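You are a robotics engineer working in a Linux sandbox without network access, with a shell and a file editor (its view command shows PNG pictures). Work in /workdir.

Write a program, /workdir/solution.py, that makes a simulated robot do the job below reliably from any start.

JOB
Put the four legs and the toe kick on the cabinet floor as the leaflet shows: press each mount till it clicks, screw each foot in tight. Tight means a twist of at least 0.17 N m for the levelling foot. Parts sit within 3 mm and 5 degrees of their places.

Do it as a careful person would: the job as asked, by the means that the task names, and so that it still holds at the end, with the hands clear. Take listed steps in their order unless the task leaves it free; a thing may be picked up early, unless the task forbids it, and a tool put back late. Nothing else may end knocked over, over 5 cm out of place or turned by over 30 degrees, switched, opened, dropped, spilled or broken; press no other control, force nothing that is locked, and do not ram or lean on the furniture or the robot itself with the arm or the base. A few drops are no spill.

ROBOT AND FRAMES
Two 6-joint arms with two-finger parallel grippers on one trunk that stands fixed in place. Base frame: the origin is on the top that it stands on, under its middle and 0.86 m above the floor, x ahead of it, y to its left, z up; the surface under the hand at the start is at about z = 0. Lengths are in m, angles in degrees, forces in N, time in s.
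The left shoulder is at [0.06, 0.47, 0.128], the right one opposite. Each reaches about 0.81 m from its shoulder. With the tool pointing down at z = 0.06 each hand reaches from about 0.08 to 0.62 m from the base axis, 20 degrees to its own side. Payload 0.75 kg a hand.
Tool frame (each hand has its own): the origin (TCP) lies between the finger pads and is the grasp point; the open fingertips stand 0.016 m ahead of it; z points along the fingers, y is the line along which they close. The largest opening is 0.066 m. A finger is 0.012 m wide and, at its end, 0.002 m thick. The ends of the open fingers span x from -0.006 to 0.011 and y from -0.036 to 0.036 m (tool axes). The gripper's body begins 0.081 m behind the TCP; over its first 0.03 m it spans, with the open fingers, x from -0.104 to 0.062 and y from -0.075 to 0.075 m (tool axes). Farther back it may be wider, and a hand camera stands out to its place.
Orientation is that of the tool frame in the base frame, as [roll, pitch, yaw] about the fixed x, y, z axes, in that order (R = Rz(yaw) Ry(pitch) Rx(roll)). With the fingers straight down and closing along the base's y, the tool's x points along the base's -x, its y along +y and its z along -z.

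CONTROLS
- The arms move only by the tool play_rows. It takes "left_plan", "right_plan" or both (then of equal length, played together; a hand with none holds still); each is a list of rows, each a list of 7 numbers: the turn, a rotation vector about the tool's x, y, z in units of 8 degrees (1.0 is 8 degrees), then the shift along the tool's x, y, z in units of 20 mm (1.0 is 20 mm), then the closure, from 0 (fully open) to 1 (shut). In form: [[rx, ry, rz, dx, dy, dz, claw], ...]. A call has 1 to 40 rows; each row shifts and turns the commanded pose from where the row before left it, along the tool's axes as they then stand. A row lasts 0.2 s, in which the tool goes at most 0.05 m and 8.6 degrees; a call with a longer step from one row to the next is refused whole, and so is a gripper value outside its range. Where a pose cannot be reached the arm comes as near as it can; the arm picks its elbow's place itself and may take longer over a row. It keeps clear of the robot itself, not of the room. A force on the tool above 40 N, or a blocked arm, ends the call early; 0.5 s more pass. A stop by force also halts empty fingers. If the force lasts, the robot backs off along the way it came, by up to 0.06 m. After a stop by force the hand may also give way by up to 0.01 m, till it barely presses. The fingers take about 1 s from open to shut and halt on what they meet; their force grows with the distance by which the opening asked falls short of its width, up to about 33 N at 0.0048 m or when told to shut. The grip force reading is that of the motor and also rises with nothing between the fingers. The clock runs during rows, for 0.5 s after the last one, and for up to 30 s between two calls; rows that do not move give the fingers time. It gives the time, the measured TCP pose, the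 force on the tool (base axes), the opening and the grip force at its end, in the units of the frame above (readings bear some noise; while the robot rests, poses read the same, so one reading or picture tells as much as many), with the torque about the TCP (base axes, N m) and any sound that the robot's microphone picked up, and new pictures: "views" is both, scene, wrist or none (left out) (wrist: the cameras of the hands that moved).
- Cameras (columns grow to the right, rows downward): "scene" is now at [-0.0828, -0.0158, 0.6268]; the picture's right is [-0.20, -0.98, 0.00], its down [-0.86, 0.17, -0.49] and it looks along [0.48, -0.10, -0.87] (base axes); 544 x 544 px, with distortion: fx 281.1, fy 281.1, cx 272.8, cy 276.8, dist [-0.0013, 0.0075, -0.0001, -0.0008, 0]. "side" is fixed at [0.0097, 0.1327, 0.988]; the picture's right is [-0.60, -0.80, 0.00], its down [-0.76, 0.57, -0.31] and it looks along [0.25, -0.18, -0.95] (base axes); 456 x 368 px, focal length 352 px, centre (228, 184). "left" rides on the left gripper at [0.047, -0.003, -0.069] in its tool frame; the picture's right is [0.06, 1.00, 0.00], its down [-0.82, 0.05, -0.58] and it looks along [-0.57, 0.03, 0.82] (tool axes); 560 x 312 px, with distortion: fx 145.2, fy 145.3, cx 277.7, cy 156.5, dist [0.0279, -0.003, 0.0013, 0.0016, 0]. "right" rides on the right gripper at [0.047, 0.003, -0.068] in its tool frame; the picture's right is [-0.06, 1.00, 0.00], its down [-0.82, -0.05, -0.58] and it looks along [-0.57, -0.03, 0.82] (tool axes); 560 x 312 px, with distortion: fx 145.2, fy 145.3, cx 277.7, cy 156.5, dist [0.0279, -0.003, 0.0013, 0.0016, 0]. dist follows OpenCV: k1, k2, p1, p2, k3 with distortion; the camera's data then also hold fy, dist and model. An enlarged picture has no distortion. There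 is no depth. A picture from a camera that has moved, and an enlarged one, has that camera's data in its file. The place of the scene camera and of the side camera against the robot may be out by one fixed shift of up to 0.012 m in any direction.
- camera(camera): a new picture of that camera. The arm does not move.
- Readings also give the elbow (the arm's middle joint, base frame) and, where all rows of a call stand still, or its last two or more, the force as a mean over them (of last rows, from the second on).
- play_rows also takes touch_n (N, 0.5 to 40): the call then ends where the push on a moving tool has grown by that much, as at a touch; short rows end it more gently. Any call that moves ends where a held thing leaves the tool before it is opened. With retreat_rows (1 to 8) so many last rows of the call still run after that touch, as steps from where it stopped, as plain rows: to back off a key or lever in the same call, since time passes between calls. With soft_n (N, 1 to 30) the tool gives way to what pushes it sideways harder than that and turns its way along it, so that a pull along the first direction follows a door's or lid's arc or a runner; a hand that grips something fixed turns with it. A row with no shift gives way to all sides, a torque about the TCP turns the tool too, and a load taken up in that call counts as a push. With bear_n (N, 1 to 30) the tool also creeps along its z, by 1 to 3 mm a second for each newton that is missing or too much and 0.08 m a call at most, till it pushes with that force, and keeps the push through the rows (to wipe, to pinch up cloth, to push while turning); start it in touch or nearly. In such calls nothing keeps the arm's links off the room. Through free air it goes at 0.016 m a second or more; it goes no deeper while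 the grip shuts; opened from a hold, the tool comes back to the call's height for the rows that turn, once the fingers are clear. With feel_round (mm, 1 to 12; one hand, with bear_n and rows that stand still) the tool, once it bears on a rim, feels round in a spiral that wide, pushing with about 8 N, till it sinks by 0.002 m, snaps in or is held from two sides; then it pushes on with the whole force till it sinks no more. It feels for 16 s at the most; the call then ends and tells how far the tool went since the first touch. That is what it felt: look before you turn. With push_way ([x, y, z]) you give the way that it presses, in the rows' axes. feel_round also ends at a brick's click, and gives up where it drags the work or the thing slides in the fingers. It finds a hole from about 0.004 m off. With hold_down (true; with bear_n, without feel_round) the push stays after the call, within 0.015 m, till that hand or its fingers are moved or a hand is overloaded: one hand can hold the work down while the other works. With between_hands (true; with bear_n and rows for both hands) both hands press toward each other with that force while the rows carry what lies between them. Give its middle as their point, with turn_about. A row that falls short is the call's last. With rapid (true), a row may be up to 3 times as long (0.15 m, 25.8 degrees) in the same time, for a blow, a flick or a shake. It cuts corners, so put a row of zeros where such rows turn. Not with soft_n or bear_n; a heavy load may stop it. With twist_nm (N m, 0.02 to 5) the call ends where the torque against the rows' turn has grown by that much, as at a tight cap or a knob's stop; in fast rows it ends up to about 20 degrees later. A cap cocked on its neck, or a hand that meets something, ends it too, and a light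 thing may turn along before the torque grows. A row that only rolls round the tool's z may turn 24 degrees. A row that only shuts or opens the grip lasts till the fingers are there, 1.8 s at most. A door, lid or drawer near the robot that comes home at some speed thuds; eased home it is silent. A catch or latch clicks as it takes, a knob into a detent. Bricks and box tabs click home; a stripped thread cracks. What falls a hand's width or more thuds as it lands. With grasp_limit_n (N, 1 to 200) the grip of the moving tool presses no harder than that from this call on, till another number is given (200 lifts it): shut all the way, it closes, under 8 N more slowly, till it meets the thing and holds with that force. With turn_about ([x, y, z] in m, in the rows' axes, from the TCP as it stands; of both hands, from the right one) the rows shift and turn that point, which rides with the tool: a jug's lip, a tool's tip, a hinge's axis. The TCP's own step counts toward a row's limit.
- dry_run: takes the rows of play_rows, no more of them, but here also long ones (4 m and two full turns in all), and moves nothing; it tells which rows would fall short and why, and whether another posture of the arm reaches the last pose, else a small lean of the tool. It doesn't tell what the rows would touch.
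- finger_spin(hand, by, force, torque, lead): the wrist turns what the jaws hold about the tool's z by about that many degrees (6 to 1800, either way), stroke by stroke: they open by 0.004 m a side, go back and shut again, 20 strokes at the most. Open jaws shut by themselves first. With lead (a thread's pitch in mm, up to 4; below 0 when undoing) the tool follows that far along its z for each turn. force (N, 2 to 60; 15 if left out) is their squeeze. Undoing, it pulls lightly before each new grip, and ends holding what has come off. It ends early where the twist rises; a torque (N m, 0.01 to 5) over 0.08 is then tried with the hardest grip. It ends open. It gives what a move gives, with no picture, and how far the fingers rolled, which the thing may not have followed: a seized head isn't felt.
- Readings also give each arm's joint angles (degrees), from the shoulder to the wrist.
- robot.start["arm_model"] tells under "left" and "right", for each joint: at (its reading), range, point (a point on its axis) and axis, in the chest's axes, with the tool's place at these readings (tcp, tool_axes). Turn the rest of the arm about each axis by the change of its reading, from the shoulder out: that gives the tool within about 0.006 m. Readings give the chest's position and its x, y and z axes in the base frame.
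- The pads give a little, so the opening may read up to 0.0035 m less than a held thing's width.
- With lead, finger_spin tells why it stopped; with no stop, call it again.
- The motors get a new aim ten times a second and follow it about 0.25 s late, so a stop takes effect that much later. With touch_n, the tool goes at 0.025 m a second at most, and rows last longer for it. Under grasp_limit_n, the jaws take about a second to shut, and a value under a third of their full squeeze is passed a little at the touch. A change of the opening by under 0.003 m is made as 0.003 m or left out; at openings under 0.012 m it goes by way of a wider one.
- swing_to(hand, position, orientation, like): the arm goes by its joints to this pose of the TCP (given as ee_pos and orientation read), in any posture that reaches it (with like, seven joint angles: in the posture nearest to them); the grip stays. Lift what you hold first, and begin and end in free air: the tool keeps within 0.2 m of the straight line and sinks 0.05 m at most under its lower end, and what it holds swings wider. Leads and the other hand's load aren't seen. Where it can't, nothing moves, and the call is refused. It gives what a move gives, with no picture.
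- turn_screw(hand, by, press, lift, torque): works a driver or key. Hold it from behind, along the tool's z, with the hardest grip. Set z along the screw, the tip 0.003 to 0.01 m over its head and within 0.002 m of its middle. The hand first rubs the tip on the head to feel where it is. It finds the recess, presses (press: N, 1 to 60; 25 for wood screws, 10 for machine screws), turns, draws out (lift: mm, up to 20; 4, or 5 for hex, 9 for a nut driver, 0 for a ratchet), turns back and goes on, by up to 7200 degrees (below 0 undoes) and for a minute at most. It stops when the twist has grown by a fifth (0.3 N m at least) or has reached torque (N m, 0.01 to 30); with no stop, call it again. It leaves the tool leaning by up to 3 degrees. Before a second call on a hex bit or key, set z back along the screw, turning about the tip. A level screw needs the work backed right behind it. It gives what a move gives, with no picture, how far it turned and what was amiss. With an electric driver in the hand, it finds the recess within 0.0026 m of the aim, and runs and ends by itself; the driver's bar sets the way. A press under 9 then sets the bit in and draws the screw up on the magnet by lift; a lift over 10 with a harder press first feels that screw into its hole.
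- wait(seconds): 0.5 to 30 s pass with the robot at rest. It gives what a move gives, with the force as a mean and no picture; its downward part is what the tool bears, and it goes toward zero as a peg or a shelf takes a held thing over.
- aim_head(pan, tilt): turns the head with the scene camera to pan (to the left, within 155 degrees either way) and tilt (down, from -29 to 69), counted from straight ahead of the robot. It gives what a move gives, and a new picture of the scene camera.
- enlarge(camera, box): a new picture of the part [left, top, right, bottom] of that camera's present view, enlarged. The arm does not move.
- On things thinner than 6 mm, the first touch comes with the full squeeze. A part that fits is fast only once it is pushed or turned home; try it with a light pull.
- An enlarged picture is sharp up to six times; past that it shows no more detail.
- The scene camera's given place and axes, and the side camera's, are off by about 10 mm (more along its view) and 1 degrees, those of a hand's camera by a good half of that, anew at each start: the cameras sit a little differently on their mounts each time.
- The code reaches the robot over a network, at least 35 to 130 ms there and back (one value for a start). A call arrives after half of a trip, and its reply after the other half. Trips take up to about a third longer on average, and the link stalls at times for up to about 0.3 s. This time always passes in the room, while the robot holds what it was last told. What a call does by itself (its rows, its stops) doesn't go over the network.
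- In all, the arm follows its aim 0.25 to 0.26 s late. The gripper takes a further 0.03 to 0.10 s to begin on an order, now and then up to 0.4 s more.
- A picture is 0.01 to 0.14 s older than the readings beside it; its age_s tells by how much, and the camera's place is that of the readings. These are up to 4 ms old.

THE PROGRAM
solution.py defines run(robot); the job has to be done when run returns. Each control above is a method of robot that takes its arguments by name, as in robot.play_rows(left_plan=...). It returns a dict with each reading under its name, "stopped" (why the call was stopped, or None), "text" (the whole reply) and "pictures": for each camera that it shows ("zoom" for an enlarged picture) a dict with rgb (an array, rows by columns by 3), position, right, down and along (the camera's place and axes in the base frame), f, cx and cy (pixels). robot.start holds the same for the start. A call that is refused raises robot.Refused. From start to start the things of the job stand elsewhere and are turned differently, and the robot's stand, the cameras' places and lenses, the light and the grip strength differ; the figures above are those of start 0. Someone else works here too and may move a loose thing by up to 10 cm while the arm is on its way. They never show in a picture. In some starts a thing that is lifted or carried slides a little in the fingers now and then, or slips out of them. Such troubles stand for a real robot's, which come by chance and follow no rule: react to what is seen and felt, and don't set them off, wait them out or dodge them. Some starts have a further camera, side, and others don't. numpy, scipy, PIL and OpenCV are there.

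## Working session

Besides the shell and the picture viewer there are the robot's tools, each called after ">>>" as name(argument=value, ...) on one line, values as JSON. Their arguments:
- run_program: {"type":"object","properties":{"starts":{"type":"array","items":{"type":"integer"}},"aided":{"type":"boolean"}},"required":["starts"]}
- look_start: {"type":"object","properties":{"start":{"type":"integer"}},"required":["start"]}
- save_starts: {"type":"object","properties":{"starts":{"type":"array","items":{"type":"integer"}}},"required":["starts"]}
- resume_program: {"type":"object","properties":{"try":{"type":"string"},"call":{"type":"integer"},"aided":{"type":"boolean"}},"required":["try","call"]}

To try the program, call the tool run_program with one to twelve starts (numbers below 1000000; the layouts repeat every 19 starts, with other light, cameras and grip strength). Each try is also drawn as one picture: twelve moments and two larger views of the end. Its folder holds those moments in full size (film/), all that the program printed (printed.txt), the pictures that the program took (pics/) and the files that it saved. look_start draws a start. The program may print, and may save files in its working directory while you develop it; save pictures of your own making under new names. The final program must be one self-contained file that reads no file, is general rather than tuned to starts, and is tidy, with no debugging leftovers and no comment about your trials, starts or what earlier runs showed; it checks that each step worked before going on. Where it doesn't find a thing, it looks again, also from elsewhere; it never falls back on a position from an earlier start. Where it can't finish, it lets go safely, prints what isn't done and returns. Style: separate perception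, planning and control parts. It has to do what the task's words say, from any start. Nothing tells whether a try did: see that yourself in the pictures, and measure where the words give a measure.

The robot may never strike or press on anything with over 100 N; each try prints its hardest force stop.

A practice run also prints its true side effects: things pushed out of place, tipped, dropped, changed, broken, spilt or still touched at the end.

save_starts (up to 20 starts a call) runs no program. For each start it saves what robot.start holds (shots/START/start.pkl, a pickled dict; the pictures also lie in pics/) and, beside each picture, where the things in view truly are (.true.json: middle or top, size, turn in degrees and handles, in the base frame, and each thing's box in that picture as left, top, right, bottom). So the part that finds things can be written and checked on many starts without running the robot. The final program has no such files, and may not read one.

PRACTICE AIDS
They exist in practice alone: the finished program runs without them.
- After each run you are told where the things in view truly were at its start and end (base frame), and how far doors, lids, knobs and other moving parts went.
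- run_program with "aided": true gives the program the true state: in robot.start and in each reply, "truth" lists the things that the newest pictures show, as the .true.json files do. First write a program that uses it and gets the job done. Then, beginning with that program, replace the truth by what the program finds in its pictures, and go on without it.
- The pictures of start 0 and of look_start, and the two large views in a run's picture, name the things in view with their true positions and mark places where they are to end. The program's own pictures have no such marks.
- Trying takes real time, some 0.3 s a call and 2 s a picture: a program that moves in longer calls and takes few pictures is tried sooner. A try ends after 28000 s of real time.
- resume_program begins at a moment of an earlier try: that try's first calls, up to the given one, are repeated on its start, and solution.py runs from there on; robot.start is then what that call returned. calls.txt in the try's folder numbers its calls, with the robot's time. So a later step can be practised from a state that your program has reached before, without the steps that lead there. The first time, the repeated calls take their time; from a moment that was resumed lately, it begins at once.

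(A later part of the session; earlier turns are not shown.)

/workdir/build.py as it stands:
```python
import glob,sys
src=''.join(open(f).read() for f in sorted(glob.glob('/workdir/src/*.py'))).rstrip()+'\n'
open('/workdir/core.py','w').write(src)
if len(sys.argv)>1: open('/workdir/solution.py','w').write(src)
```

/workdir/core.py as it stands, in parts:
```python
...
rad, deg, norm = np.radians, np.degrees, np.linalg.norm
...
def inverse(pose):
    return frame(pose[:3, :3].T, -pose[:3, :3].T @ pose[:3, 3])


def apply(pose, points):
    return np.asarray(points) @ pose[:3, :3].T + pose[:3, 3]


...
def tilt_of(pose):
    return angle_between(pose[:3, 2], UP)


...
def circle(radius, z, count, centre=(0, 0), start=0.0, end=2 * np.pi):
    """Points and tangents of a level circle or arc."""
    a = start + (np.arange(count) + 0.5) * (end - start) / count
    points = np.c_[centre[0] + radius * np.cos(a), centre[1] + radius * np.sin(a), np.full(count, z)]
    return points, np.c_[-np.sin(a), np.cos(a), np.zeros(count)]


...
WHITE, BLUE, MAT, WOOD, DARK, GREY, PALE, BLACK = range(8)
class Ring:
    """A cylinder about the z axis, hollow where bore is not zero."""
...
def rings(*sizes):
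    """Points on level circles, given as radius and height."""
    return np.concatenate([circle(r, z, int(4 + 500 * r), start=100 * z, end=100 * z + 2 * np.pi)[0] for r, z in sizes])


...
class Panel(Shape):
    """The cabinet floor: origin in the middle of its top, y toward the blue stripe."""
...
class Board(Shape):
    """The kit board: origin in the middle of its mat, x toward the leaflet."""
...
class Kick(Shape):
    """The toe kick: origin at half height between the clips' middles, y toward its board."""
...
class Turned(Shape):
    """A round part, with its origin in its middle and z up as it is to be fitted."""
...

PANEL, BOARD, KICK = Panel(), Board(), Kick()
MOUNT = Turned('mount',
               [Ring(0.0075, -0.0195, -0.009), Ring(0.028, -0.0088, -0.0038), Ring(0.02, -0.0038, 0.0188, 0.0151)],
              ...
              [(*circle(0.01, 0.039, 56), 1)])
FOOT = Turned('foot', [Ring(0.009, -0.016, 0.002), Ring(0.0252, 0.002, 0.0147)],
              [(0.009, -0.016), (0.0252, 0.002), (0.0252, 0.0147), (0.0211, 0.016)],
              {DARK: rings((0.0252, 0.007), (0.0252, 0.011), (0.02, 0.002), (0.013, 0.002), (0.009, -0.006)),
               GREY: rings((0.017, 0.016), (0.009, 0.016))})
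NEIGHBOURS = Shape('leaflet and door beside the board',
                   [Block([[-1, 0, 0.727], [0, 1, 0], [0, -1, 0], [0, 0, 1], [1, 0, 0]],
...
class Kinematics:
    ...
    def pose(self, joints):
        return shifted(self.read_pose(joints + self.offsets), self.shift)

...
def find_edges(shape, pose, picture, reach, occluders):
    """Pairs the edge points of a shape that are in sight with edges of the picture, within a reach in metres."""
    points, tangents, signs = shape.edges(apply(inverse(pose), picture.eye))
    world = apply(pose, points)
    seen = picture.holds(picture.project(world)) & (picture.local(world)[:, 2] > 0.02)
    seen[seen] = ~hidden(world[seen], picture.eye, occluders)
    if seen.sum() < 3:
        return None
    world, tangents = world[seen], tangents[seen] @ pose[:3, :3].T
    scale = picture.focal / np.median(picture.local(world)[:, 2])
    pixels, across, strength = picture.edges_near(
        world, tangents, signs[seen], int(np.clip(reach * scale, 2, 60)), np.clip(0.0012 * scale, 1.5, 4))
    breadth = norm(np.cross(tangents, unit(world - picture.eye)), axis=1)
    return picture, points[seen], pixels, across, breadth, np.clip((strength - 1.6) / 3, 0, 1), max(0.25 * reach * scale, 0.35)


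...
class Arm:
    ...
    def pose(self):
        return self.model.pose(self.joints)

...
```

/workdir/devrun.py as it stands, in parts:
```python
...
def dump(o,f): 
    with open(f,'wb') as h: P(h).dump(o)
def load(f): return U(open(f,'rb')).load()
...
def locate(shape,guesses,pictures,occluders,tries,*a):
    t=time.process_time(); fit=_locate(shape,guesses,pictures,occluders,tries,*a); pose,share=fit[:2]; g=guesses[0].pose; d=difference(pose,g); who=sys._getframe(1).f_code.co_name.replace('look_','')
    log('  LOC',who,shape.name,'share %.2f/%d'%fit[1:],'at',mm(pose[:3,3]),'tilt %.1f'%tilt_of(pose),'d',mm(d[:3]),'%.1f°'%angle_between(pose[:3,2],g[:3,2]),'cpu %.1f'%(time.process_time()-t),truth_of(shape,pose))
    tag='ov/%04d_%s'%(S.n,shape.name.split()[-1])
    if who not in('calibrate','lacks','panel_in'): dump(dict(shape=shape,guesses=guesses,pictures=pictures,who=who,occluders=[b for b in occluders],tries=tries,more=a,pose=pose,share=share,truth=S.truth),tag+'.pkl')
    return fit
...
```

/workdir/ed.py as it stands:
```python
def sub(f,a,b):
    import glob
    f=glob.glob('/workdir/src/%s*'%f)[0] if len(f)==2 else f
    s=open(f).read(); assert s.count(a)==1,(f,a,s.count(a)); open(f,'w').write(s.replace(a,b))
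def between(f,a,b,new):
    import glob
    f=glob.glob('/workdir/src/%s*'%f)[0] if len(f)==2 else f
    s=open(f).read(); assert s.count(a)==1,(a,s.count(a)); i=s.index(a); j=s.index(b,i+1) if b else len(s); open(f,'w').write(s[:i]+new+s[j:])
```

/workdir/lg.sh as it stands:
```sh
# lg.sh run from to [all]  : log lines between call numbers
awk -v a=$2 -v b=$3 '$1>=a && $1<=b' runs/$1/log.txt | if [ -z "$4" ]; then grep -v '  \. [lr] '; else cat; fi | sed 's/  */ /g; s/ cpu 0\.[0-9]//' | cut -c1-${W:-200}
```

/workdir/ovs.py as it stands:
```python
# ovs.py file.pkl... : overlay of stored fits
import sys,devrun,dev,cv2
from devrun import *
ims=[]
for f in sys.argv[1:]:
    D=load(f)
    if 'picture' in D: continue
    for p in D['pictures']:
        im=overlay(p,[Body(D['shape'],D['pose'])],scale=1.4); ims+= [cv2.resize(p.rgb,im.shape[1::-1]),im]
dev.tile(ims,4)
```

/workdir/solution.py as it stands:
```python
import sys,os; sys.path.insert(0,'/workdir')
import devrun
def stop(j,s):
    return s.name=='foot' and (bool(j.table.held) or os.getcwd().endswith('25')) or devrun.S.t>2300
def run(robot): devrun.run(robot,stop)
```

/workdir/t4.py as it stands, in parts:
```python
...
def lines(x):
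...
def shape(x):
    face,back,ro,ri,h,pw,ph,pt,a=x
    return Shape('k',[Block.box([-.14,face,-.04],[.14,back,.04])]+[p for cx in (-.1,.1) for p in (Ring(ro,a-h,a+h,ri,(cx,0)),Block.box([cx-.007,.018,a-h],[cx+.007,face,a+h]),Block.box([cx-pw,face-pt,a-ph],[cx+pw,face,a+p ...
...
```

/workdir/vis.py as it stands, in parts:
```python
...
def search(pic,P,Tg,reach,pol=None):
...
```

```bash
cd /workdir && for r in 034_start*; do :; done; for d in runs/034_start*; do echo $d; grep "TROUBLE" $d/log.txt | sed 's/  */ /g' | cut -c1-100 | uniq -f2 | head -12; done; W=170 sh lg.sh 034_start56 1138 1172 | grep -v "lacks\|SEAT\|from_head\|panel"
```

```text
runs/034_start20
runs/034_start21
runs/034_start22
 422 472.2 !! TROUBLE the hand met something on its way
runs/034_start23
runs/034_start24
runs/034_start25
 433 525.8 !! TROUBLE the toe kick is not in the fingers
 451 566.3 !! TROUBLE the toe kick is not where it seemed to be
 504 664.5 !! TROUBLE a part cannot be found
 585 844.0 !! TROUBLE no grasp of the toe kick was found
 598 904.2 !! TROUBLE the toe kick is not where it seemed to be
 673 1072.0 !! TROUBLE no grasp of the toe kick was found
 736 1238.9 !! TROUBLE the toe kick is not where it seemed to be
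runs/034_start26
 651 789.8 !! TROUBLE the foot is not where it seemed to be
runs/034_start28
 535 690.6 !! TROUBLE the tube does not go down
 964 1278.6 !! TROUBLE the foot is not in its seat
runs/034_start34
runs/034_start37
 146 221.2 !! TROUBLE the left arm did not get where it should
 983 1345.0 !! TROUBLE the foot is not in the fingers
1092 1487.4 !! TROUBLE the foot is not where it seemed to be
1124 1532.6 !! TROUBLE the foot is not in the fingers
1140 1569.3 !! TROUBLE the foot is not where it seemed to be
runs/034_start53
runs/034_start56
 114 161.5 !! TROUBLE the seat of the mount cannot be made out
 157 237.7 !! TROUBLE the left arm did not get where it should
 963 1261.5 !! TROUBLE the foot is not in the fingers
1102 1441.8 !! TROUBLE the foot is not where it seemed to be
1144 1508.8 !! TROUBLE the seat of the foot cannot be made out
1160 1526.2 !! TROUBLE the foot cannot be made out in the hand
1138 1500.3 relax 
1139 1501.2 withdraw left [0.0, 0.0, 0.045] 
1141 1503.0 LOC in_hand foot share 0.29/30 at [477.5 368.6 120. ] tilt 2.9 d [-1.4 5.6 -1.1] 1.0° TRUE [479. 387. 121.] tilt 7 yaw 14.0 err [ -1.5 -18.4 -1. ]
1141 1503.0 LOC in_hand foot share 0.50/51 at [475.6 368.4 120.2] tilt 1.3 d [-3.2 5.5 -0.9] 1.6° TRUE [479. 387. 121.] tilt 7 yaw 14.0 err [ -3.4 -18.6 -0.8]
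1141 1503.0 == STEP foot home 12 placed 12
1141 1503.0 deliver left [foot3] 
1141 1503.0 plan put Move(0.2 left [216.9 132.3 136. ]/0°/53 66 foot3)
1141 1503.0 insert left Move(0.2 left [216.9 132.3 136. ]/0°/53 66 foot3) 
1141 1503.0 line_up left foot3 [216.9 132.3 136. ]/0°/53 
1144 1508.8 LOC at_placed tube share 0.31/27 at [215.2 132.7 77. ] tilt 1.1 d [-1.4 0.4 -0.1] 1.1° TRUE [214. 147. 78.] tilt 0 yaw 46.0 err [ 1.2 -14.3 -1. ]
1144 1508.8 LOC at_placed tube share 0.36/32 at [213.2 133.4 77.3] tilt 5.0 d [-3.5 1.1 0.2] 5.0° TRUE [214. 147. 78.] tilt 0 yaw 46.0 err [ -0.8 -13.6 -0.7]
1144 1508.8 !! TROUBLE the seat of the foot cannot be made out
1144 1508.8 !! TROUBLE the seat of the foot cannot be made out
1144 1508.8 !! TROUBLE the seat of the foot cannot be made out
1144 1508.8 back_off 
1144 1508.8 relax 
1145 1510.5 withdraw left [0.0, 0.0, 0.05] 
1146 1512.2 take_stock foot 
1156 1518.9 == STEP foot home 12 placed 12
1156 1518.9 deliver left [foot3] 
1156 1518.9 plan put Move(0.7 left [210.6 132.3 136. ]/0°/129 66 foot3)
1156 1518.9 insert left Move(0.7 left [210.6 132.3 136. ]/0°/129 66 foot3) 
1156 1518.9 line_up left foot3 [210.6 132.3 136. ]/0°/129 
1159 1526.2 LOC at_placed tube share 0.63/68 at [210.2 132.8 77.5] tilt 0.1 d [0.2 0.1 0.2] 0.1° TRUE [214. 147. 78.] tilt 0 yaw 46.0 err [ -3.8 -14.2 -0.5]
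1159 1526.2 LOC at_placed tube share 0.63/68 at [210.1 132.8 77.6] tilt 0.1 d [0.1 0.1 0.2] 0.1° TRUE [214. 147. 78.] tilt 0 yaw 46.0 err [ -3.9 -14.2 -0.4]
1160 1526.2 LOC in_hand foot share 0.33/35 at [192. 96.2 146.2] tilt 1.3 d [-3.2 4.9 -1.3] 0.8° TRUE [194. 111. 145.] tilt 5 yaw 34.0 err [ -2. -14.8 1.2]
1160 1526.2 LOC in_hand foot share 0.47/48 at [190.4 95.5 146.5] tilt 1.1 d [-4.8 4.1 -1. ] 1.7° TRUE [194. 111. 145.] tilt 5 yaw 34.0 err [ -3.6 -15.5 1.5]
1160 1526.2 !! TROUBLE the foot cannot be made out in the hand
1160 1526.2 !! TROUBLE the foot cannot be made out in the hand
1160 1526.2 !! TROUBLE the foot cannot be made out in the hand
1160 1526.2 back_off 
1160 1526.2 relax 
1161 1528.8 withdraw left [0.0, 0.0, 0.05] 
1162 1530.6 take_stock foot 
1172 1535.6 == STEP foot home 12 placed 12
1172 1535.6 deliver left [foot3] 
1172 1535.6 plan put Move(1.5 left [210.5 132.4 136. ]/0°/174 66 foot3)
1172 1535.6 insert left Move(1.5 left [210.5 132.4 136. ]/0°/174 66 foot3) 
1172 1535.6 line_up left foot3 [210.5 132.4 136. ]/0°/174 
```

```bash
cd /workdir && export OMP_NUM_THREADS=1 && python ovs.py runs/034_start56/ov/1141_foot.pkl runs/034_start56/ov/1160_foot.pkl runs/034_start28/ov/0964_foot.pkl runs/034_start37/ov/1092_foot.pkl runs/034_start26/ov/0651_foot.pkl  runs/034_start56/ov/1102_foot.pkl; python -c "
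from PIL import Image; im=Image.open('view/a.png'); print(im.size); im.resize((im.width*1700//im.width,im.height*1700//im.width)).save('view/a.png')"; for x in "034_start28 964" "034_start37 1092" "034_start26 651" "034_start56 1102" "034_start37 1140"; do set -- $x; W=170 sh lg.sh $1 $2 $2 | grep "LOC\|HUNT"; done
```

```text
(3136, 1311)
 964 1278.6 LOC at_placed foot share 0.53/60 at [417.2 175.1 114.6] tilt 1.9 d [-3.5 1.2 0.4] 1.9° TRUE [414. 189. 115.] tilt 2 yaw 18.0 err [ 3.2 -13.9 -0.4]
 964 1278.6 LOC at_placed foot share 0.40/46 at [416. 176.6 110.4] tilt 4.0 d [-4.6 2.6 -3.7] 3.9° TRUE [414. 189. 115.] tilt 2 yaw 18.0 err [ 2. -12.4 -4.6]
1092 1487.4 LOC at_loose foot share 0.43/46 at [498.9 385.3 31.2] tilt 0.1 d [-9.5 -3.2 0.6] 0.1° TRUE [492. 366. 39.] tilt 6 yaw -33.0 err [ 6.9 19.3 -7.8]
1092 1487.4 LOC at_loose foot share 0.43/41 at [505.1 384.5 27.1] tilt 11.9 d [-3.3 -3.9 -3.5] 7.8° TRUE [492. 366. 39.] tilt 6 yaw -33.0 err [ 13.1 18.5 -11.9]
 651 789.8 LOC at_loose foot share 0.28/32 at [ 494.5 -258.9 31.4] tilt 0.0 d [ 7.6 6. -0.1] 0.0° TRUE [ 448. -252. 37.] tilt 163 yaw 78.0 err [46.5 -6.9 -5.6]
 651 789.8 LOC at_loose foot share 0.30/34 at [ 492.7 -266.7 38.4] tilt 5.3 d [ 5.8 -1.7 6.9] 1.7° TRUE [ 448. -252. 37.] tilt 163 yaw 78.0 err [ 44.7 -14.7 1.4]
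1102 1441.8 LOC at_loose foot share 0.30/34 at [488.3 353.1 29.8] tilt 0.0 d [-2.7 -5.2 0. ] 0.0° TRUE [485. 369. 39.] tilt 5 yaw -7.0 err [ 3.3 -15.9 -9.2]
1102 1441.8 LOC at_loose foot share 0.47/52 at [485.8 354.2 28.7] tilt 8.7 d [-5.1 -4.1 -1.1] 11.1° TRUE [485. 369. 39.] tilt 5 yaw -7.0 err [ 0.8 -14.8 -10.3]
1140 1569.3 LOC at_loose foot share 0.33/29 at [544.5 400.3 22.1] tilt 135.7 d [ 3.8 -4.4 3.7] 2.5° TRUE [491. 368. 42.] tilt 24 yaw -38.0 err [ 53.5 32.3 -19.9]
```

View /workdir/view/a.png

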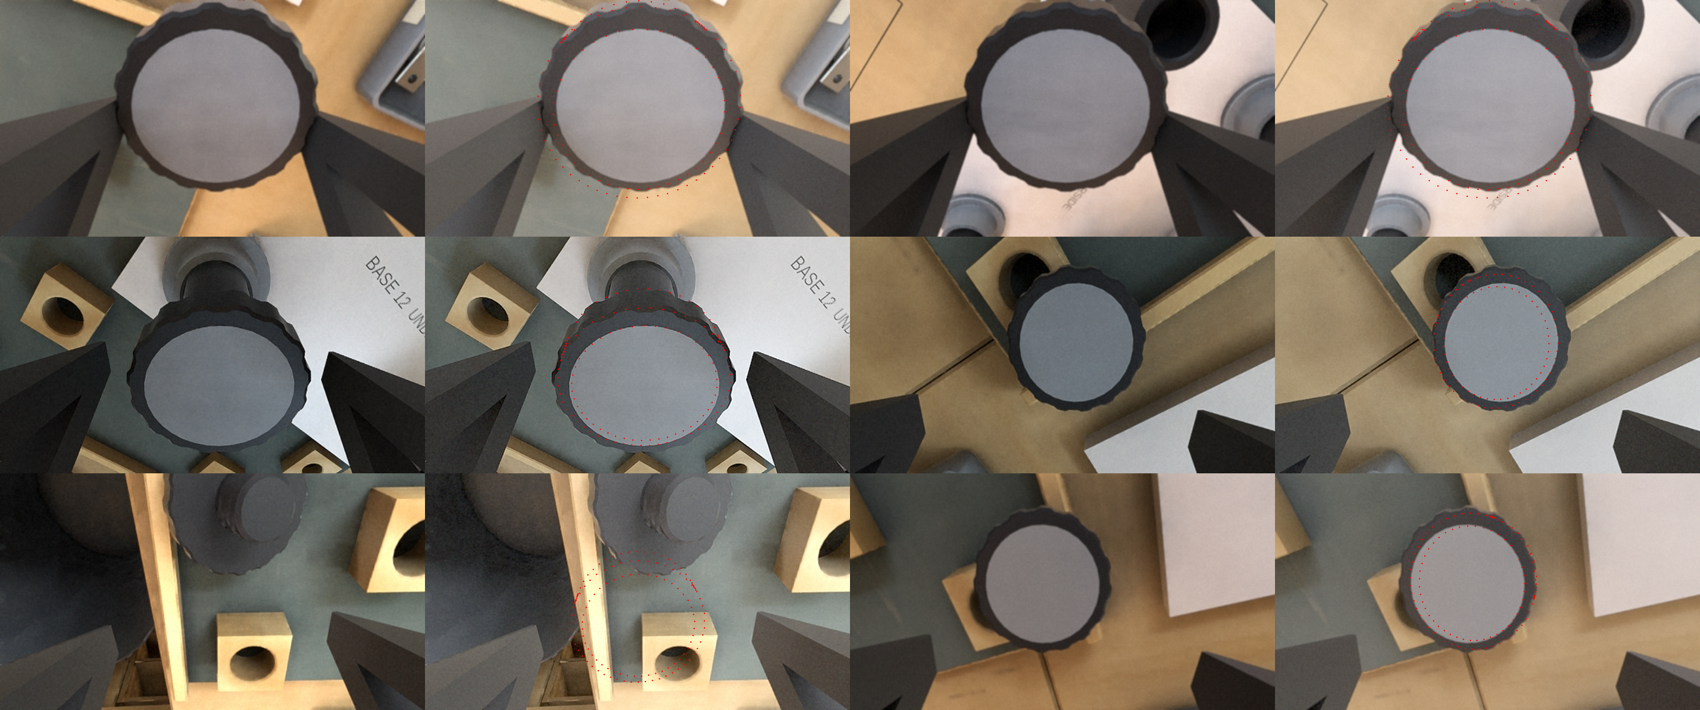

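```bash
cd /workdir && export OMP_NUM_THREADS=1 && cat > t28.py <<'EOF'
import sys,time,devrun,dev,glob
from devrun import *
mode=sys.argv[1]
if mode!='0':
    FOOT.lines[3]=(*FOOT.lines[3][:2],-1)
if mode=='2':
    FOOT.lines[2]=(*FOOT.lines[2][:2],1)
R={}
for f in sorted(glob.glob('runs/034_*/ov/*_foot.pkl')):
    D=load(f)
    if D['who']=='hunt': continue
    t=time.process_time(); fit=core.locate(FOOT,D['guesses'],D['pictures'],D['occluders'],D['tries'],*D['more'])
    L=[t for t in D['truth'] if 'foot' in t['name']]; tr=min(L,key=lambda t:norm(fit.pose[:3,3]-t['centre'])) if L else None
    R[f]=(D['who'],fit.share,fit.count,fit.pose,tr,time.process_time()-t)
pickle.dump(R,open('t28_%s.pkl'%mode,'wb'))
EOF
(python t28.py 0 & python t28.py 1; wait; python t28.py 2); cat > t29.py <<'EOF'
import pickle,numpy as np,sys
from core import *
R=[pickle.load(open('t28_%s.pkl'%m,'rb')) for m in sys.argv[1:]]
for who in ('at_loose','in_hand','at_placed'):
    K=[k for k in R[0] if R[0][k][0]==who]
    for r in R:
        s=np.array([r[k][1] for k in K]); e=np.array([abs(tilt_of(r[k][3])-r[k][4]['tilt']) for k in K]); z=np.array([r[k][3][2,3]-r[k][4]['centre'][2] for k in K])*1000
        print(who,len(K),'share pct',np.percentile(s,[1,5,25,50,90]).round(2),'tilt err',np.percentile(e,[50,90,98]).round(1),'z',np.percentile(z,[2,10,50,90,98]).round(1),'cpu %.0f'%sum(r[k][5] for k in K))
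for k in R[0]:
    s=[r[k][1] for r in R]
    if min(s)<.62: print(k[9:],R[0][k][0],' | '.join('%.2f t%.1f z%.1f'%(r[k][1],tilt_of(r[k][3]),r[k][3][2,3]*1000) for r in R),R[0][k][4]['tilt'],R[0][k][4]['centre'][2])
EOF
python t29.py 0 1 2
```

```text
at_loose 130 share pct [0.36 0.69 0.79 0.83 0.88] tilt err [0.3 2.9 5.9] z [-6.1 -1.9 -0.4  0.9  1.9] cpu 14
at_loose 130 share pct [0.35 0.72 0.79 0.83 0.88] tilt err [0.2 2.8 5.9] z [-8.2 -2.1 -0.4  0.8  1.9] cpu 15
at_loose 130 share pct [0.4  0.67 0.75 0.78 0.84] tilt err [0.2 2.8 5.9] z [-3.3 -2.1 -0.4  0.9  1.9] cpu 19
in_hand 195 share pct [0.52 0.67 0.73 0.75 0.8 ] tilt err [0.4 0.8 2.1] z [-2.1 -1.4 -0.2  0.7  1.1] cpu 32
in_hand 195 share pct [0.63 0.68 0.73 0.76 0.8 ] tilt err [0.4 0.8 1.5] z [-2.2 -1.4 -0.2  0.6  1.1] cpu 31
in_hand 195 share pct [0.54 0.62 0.68 0.71 0.76] tilt err [0.4 0.8 1.8] z [-2.2 -1.4 -0.2  0.7  1.1] cpu 37
at_placed 446 share pct [0.66 0.69 0.72 0.75 0.79] tilt err [0.3 0.6 0.8] z [-1.3 -0.7  0.   0.6  0.8] cpu 67
at_placed 446 share pct [0.66 0.69 0.72 0.74 0.79] tilt err [0.3 0.6 0.9] z [-1.2 -0.7  0.   0.6  0.9] cpu 67
at_placed 446 share pct [0.63 0.66 0.7  0.72 0.76] tilt err [0.3 0.6 0.9] z [-1.2 -0.6  0.1  0.7  0.9] cpu 74
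start22/ov/0873_foot.pkl in_hand 0.69 t50.0 z86.9 | 0.69 t50.0 z86.9 | 0.54 t48.2 z85.5 50 0.088
start22/ov/0877_foot.pkl in_hand 0.74 t1.0 z168.9 | 0.67 t0.6 z168.2 | 0.59 t0.8 z168.7 1 0.168
start22/ov/0879_foot.pkl in_hand 0.66 t0.3 z149.9 | 0.75 t1.2 z149.4 | 0.53 t0.7 z150.4 1 0.149
start22/ov/0893_foot.pkl in_hand 0.71 t0.3 z124.9 | 0.73 t0.3 z124.9 | 0.56 t0.4 z124.9 0 0.124
start26/ov/0651_foot.pkl at_loose 0.30 t5.3 z38.4 | 0.25 t6.7 z30.2 | 0.23 t4.9 z29.3 163 0.037
start26/ov/0802_foot.pkl in_hand 0.53 t83.3 z81.9 | 0.53 t83.3 z81.9 | 0.46 t83.5 z81.9 87 0.082
start26/ov/0828_foot.pkl at_loose 0.73 t91.5 z39.7 | 0.71 t91.5 z39.7 | 0.62 t91.4 z39.6 90 0.04
start26/ov/0837_foot.pkl in_hand 0.64 t88.7 z100.6 | 0.64 t88.7 z100.6 | 0.60 t88.7 z100.6 89 0.101
start28/ov/0903_foot.pkl in_hand 0.68 t0.5 z152.7 | 0.67 t0.4 z152.8 | 0.62 t0.5 z152.7 0 0.154
start28/ov/0964_foot.pkl at_placed 0.40 t4.0 z110.4 | 0.40 t4.0 z110.4 | 0.62 t2.7 z113.7 2 0.115
start28/ov/1040_foot.pkl in_hand 0.67 t0.9 z143.6 | 0.68 t0.9 z143.6 | 0.61 t0.8 z143.6 1 0.145
start28/ov/1063_foot.pkl in_hand 0.66 t0.9 z147.6 | 0.67 t0.9 z147.6 | 0.60 t0.8 z147.6 1 0.149
start28/ov/1074_foot.pkl in_hand 0.66 t2.5 z132.4 | 0.65 t2.5 z132.4 | 0.57 t2.4 z132.5 2 0.134
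start28/ov/1107_foot.pkl at_placed 0.60 t0.3 z121.3 | 0.60 t0.3 z121.3 | 0.54 t0.3 z121.3 0 0.123
start34/ov/0823_foot.pkl in_hand 0.72 t0.2 z149.4 | 0.68 t1.0 z149.6 | 0.62 t1.1 z149.8 1 0.149
start34/ov/0840_foot.pkl at_placed 0.65 t0.1 z123.4 | 0.65 t0.1 z123.4 | 0.62 t0.1 z123.4 0 0.123
start37/ov/1092_foot.pkl at_loose 0.43 t11.9 z27.1 | 0.43 t11.7 z27.1 | 0.82 t6.1 z37.2 6 0.039
start37/ov/1140_foot.pkl at_loose 0.33 t135.7 z22.1 | 0.31 t135.5 z22.2 | 0.32 t135.7 z22.3 24 0.042
start53/ov/0858_foot.pkl at_placed 0.65 t0.1 z123.0 | 0.65 t0.1 z123.1 | 0.61 t0.1 z123.1 0 0.123
start56/ov/1102_foot.pkl at_loose 0.47 t8.7 z28.7 | 0.48 t5.3 z28.8 | 0.80 t4.0 z36.9 5 0.039
start56/ov/1141_foot.pkl in_hand 0.50 t1.3 z120.2 | 0.79 t6.1 z118.4 | 0.76 t6.1 z118.4 7 0.121
start56/ov/1160_foot.pkl in_hand 0.47 t1.1 z146.5 | 0.75 t4.2 z144.5 | 0.73 t4.2 z144.5 5 0.145
```

```bash
cd /workdir && export OMP_NUM_THREADS=1 && cat > e6.py <<'EOF'
from ed import *
between('20',"FOOT = Turned('foot'","NEIGHBOURS = ","")
sub('20',"PANEL, BOARD, KICK = Panel(), Board(), Kick()\n",'''class Foot(Turned):
    """The levelling foot: a dark plate with a lighter disc on top and a threaded stem below."""

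    RADIUS, TOP = 0.0252, 0.0147

    def __init__(self):
        radius = self.RADIUS
        super().__init__('foot', [Ring(0.009, -0.016, 0.002), Ring(radius, 0.002, self.TOP)],
                         [(0.009, -0.016), (radius, 0.002), (radius, self.TOP)],
                         {DARK: rings((radius, 0.007), (radius, 0.011), (0.02, 0.002), (0.013, 0.002), (0.009, -0.006)),
                          GREY: rings((0.017, 0.016), (0.009, 0.016))},
                         [(*circle(0.0211, 0.016, 45), -1)])

    def edges(self, eye):
        """The plate is darker than what lies beyond its far rim."""
        points, tangents, signs = super().edges(eye)
        far = ((eye - points) * points)[:, :2].sum(1) < 0
        return points, tangents, signs + (far & (points[:, 2] == self.TOP))


PANEL, BOARD, KICK, FOOT = Panel(), Board(), Kick(), Foot()
''')
EOF
python e6.py && python build.py && sed -i "s/^if mode!='0':/if mode in '12':/" t28.py && (python t28.py 3 & sh -c 'for k in 3 6 10 12 13 15 4 9; do python t8.py $k; done' ; wait) && python t29.py 0 3
```

```text
3 t 20.0 13 minq 0.48 panel share 0.97
6 t 21.4 13 minq 0.41 panel share 0.98
     foot q 0.41 [0.506, -0.282, 0.017] 50 [-4.  0.  2.] dtilt 3
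10 t 20.9 13 minq 0.47 panel share 0.96
12 t 17.7 13 minq 0.55 panel share 0.98
     foot q 0.55 [0.512, -0.252, 0.022] 67 [-7.  1.  7.] dtilt -3
13 t 19.4 13 minq 0.39 panel share 0.97
     tube q 0.58 [0.119, -0.254, 0.015] 90 [-3.  3.  6.] dtilt 9
     foot q 0.39 [0.419, 0.207, 0.032] 0 [ 2.  0. -2.] dtilt 1
15 t 16.6 13 minq 0.51 panel share 0.98
4 t 13.7 13 minq 0.58 panel share 0.97
9 t 19.6 13 minq 0.49 panel share 0.98
     tube q 0.50 [0.584, 0.24, 0.042] 41 [-13.  -3.   9.] dtilt 8
at_loose 130 share pct [0.36 0.69 0.79 0.83 0.88] tilt err [0.3 2.9 5.9] z [-6.1 -1.9 -0.4  0.9  1.9] cpu 14
at_loose 130 share pct [0.42 0.71 0.76 0.79 0.85] tilt err [0.2 2.8 5.9] z [-2.9 -2.1 -0.5  0.9  1.9] cpu 15
in_hand 195 share pct [0.52 0.67 0.73 0.75 0.8 ] tilt err [0.4 0.8 2.1] z [-2.1 -1.4 -0.2  0.7  1.1] cpu 32
in_hand 195 share pct [0.57 0.63 0.69 0.72 0.76] tilt err [0.4 0.7 1.3] z [-2.6 -1.4 -0.2  0.7  1. ] cpu 33
at_placed 446 share pct [0.66 0.69 0.72 0.75 0.79] tilt err [0.3 0.6 0.8] z [-1.3 -0.7  0.   0.6  0.8] cpu 67
at_placed 446 share pct [0.64 0.67 0.71 0.73 0.76] tilt err [0.3 0.6 0.9] z [-1.2 -0.6  0.   0.6  0.9] cpu 68
start22/ov/0873_foot.pkl in_hand 0.69 t50.0 z86.9 | 0.60 t47.8 z84.1 50 0.088
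start22/ov/0877_foot.pkl in_hand 0.74 t1.0 z168.9 | 0.59 t0.6 z168.5 1 0.168
start22/ov/0879_foot.pkl in_hand 0.66 t0.3 z149.9 | 0.60 t1.2 z149.5 1 0.149
start22/ov/0893_foot.pkl in_hand 0.71 t0.3 z124.9 | 0.57 t0.3 z124.9 0 0.124
start26/ov/0651_foot.pkl at_loose 0.30 t5.3 z38.4 | 0.24 t5.1 z31.7 163 0.037
start26/ov/0802_foot.pkl in_hand 0.53 t83.3 z81.9 | 0.51 t83.4 z81.9 87 0.082
start28/ov/0964_foot.pkl at_placed 0.40 t4.0 z110.4 | 0.64 t2.7 z113.6 2 0.115
start28/ov/1040_foot.pkl in_hand 0.67 t0.9 z143.6 | 0.61 t0.8 z143.6 1 0.145
start28/ov/1063_foot.pkl in_hand 0.66 t0.9 z147.6 | 0.59 t0.8 z147.7 1 0.149
start28/ov/1074_foot.pkl in_hand 0.66 t2.5 z132.4 | 0.57 t2.4 z132.5 2 0.134
start28/ov/1102_foot.pkl in_hand 0.62 t1.7 z121.7 | 0.62 t1.7 z121.7 2 0.123
start28/ov/1107_foot.pkl at_placed 0.60 t0.3 z121.3 | 0.57 t0.3 z121.3 0 0.123
start37/ov/1092_foot.pkl at_loose 0.43 t11.9 z27.1 | 0.84 t5.4 z36.8 6 0.039
start37/ov/1140_foot.pkl at_loose 0.33 t135.7 z22.1 | 0.32 t135.6 z22.2 24 0.042
start56/ov/1102_foot.pkl at_loose 0.47 t8.7 z28.7 | 0.80 t4.0 z36.9 5 0.039
start56/ov/1141_foot.pkl in_hand 0.50 t1.3 z120.2 | 0.76 t6.1 z118.4 7 0.121
start56/ov/1160_foot.pkl in_hand 0.47 t1.1 z146.5 | 0.73 t4.2 z144.5 5 0.145
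```

```bash
cd /workdir && export OMP_NUM_THREADS=1 && cat > e7.py <<'EOF'
from ed import *
sub('20','''        """The plate is darker than what lies beyond its far rim."""''','''        """The plate is mostly darker than what lies beyond its far rim."""''')
sub('20',"signs + (far & (points[:, 2] == self.TOP))","signs + 0.5 * (far & (points[:, 2] == self.TOP))")
sub('40','''    """Pairs the edge points of a shape that are in sight with edges of the picture, within a reach in metres."""
    points, tangents, signs = shape.edges(apply(inverse(pose), picture.eye))
''','''    """Pairs the edge points of a shape that are in sight with edges of the picture, within a reach in metres.

    Signs of less than one are only hints for a wide search."""
    points, tangents, signs = shape.edges(apply(inverse(pose), picture.eye))
    signs = signs if reach > 0.002 else np.trunc(signs)
''')
EOF
python e7.py && python build.py && (python t28.py 4 & sh -c 'for k in 3 6 10 12 13 15 4 9; do python t8.py $k; done' ; wait) && python t29.py 0 4
```

```text
3 t 16.6 13 minq 0.48 panel share 0.97
6 t 17.7 13 minq 0.36 panel share 0.98
     foot q 0.36 [0.506, -0.282, 0.017] 50 [-14.   5.  13.] dtilt 2
10 t 17.4 13 minq 0.48 panel share 0.96
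12 t 15.3 13 minq 0.55 panel share 0.98
     foot q 0.55 [0.512, -0.252, 0.022] 67 [-7.  1.  7.] dtilt -3
13 t 19.3 13 minq 0.40 panel share 0.97
     tube q 0.57 [0.119, -0.254, 0.015] 90 [-3.  3.  6.] dtilt 9
     foot q 0.40 [0.419, 0.207, 0.032] 0 [ 2.  0. -2.] dtilt 1
15 t 17.2 13 minq 0.52 panel share 0.98
4 t 14.7 13 minq 0.55 panel share 0.97
9 t 20.1 13 minq 0.49 panel share 0.98
     tube q 0.50 [0.584, 0.24, 0.042] 41 [-13.  -3.   9.] dtilt 8
at_loose 130 share pct [0.36 0.69 0.79 0.83 0.88] tilt err [0.3 2.9 5.9] z [-6.1 -1.9 -0.4  0.9  1.9] cpu 14
at_loose 130 share pct [0.42 0.73 0.79 0.83 0.88] tilt err [0.2 2.8 5.9] z [-2.9 -2.1 -0.4  0.8  1.9] cpu 12
in_hand 195 share pct [0.52 0.67 0.73 0.75 0.8 ] tilt err [0.4 0.8 2.1] z [-2.1 -1.4 -0.2  0.7  1.1] cpu 32
in_hand 195 share pct [0.64 0.68 0.73 0.76 0.8 ] tilt err [0.4 0.8 1.3] z [-2.3 -1.4 -0.2  0.6  1.1] cpu 28
at_placed 446 share pct [0.66 0.69 0.72 0.75 0.79] tilt err [0.3 0.6 0.8] z [-1.3 -0.7  0.   0.6  0.8] cpu 67
at_placed 446 share pct [0.66 0.7  0.73 0.75 0.79] tilt err [0.3 0.6 0.9] z [-1.2 -0.7  0.   0.6  0.9] cpu 60
start26/ov/0651_foot.pkl at_loose 0.30 t5.3 z38.4 | 0.27 t4.9 z31.6 163 0.037
start26/ov/0802_foot.pkl in_hand 0.53 t83.3 z81.9 | 0.54 t83.3 z81.9 87 0.082
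start28/ov/0964_foot.pkl at_placed 0.40 t4.0 z110.4 | 0.67 t2.7 z113.6 2 0.115
start28/ov/1107_foot.pkl at_placed 0.60 t0.3 z121.3 | 0.60 t0.3 z121.3 0 0.123
start37/ov/1092_foot.pkl at_loose 0.43 t11.9 z27.1 | 0.86 t5.4 z36.8 6 0.039
start37/ov/1140_foot.pkl at_loose 0.33 t135.7 z22.1 | 0.32 t135.7 z22.2 24 0.042
start56/ov/1102_foot.pkl at_loose 0.47 t8.7 z28.7 | 0.86 t4.1 z36.9 5 0.039
start56/ov/1141_foot.pkl in_hand 0.50 t1.3 z120.2 | 0.79 t6.1 z118.4 7 0.121
start56/ov/1160_foot.pkl in_hand 0.47 t1.1 z146.5 | 0.75 t4.2 z144.5 5 0.145
```

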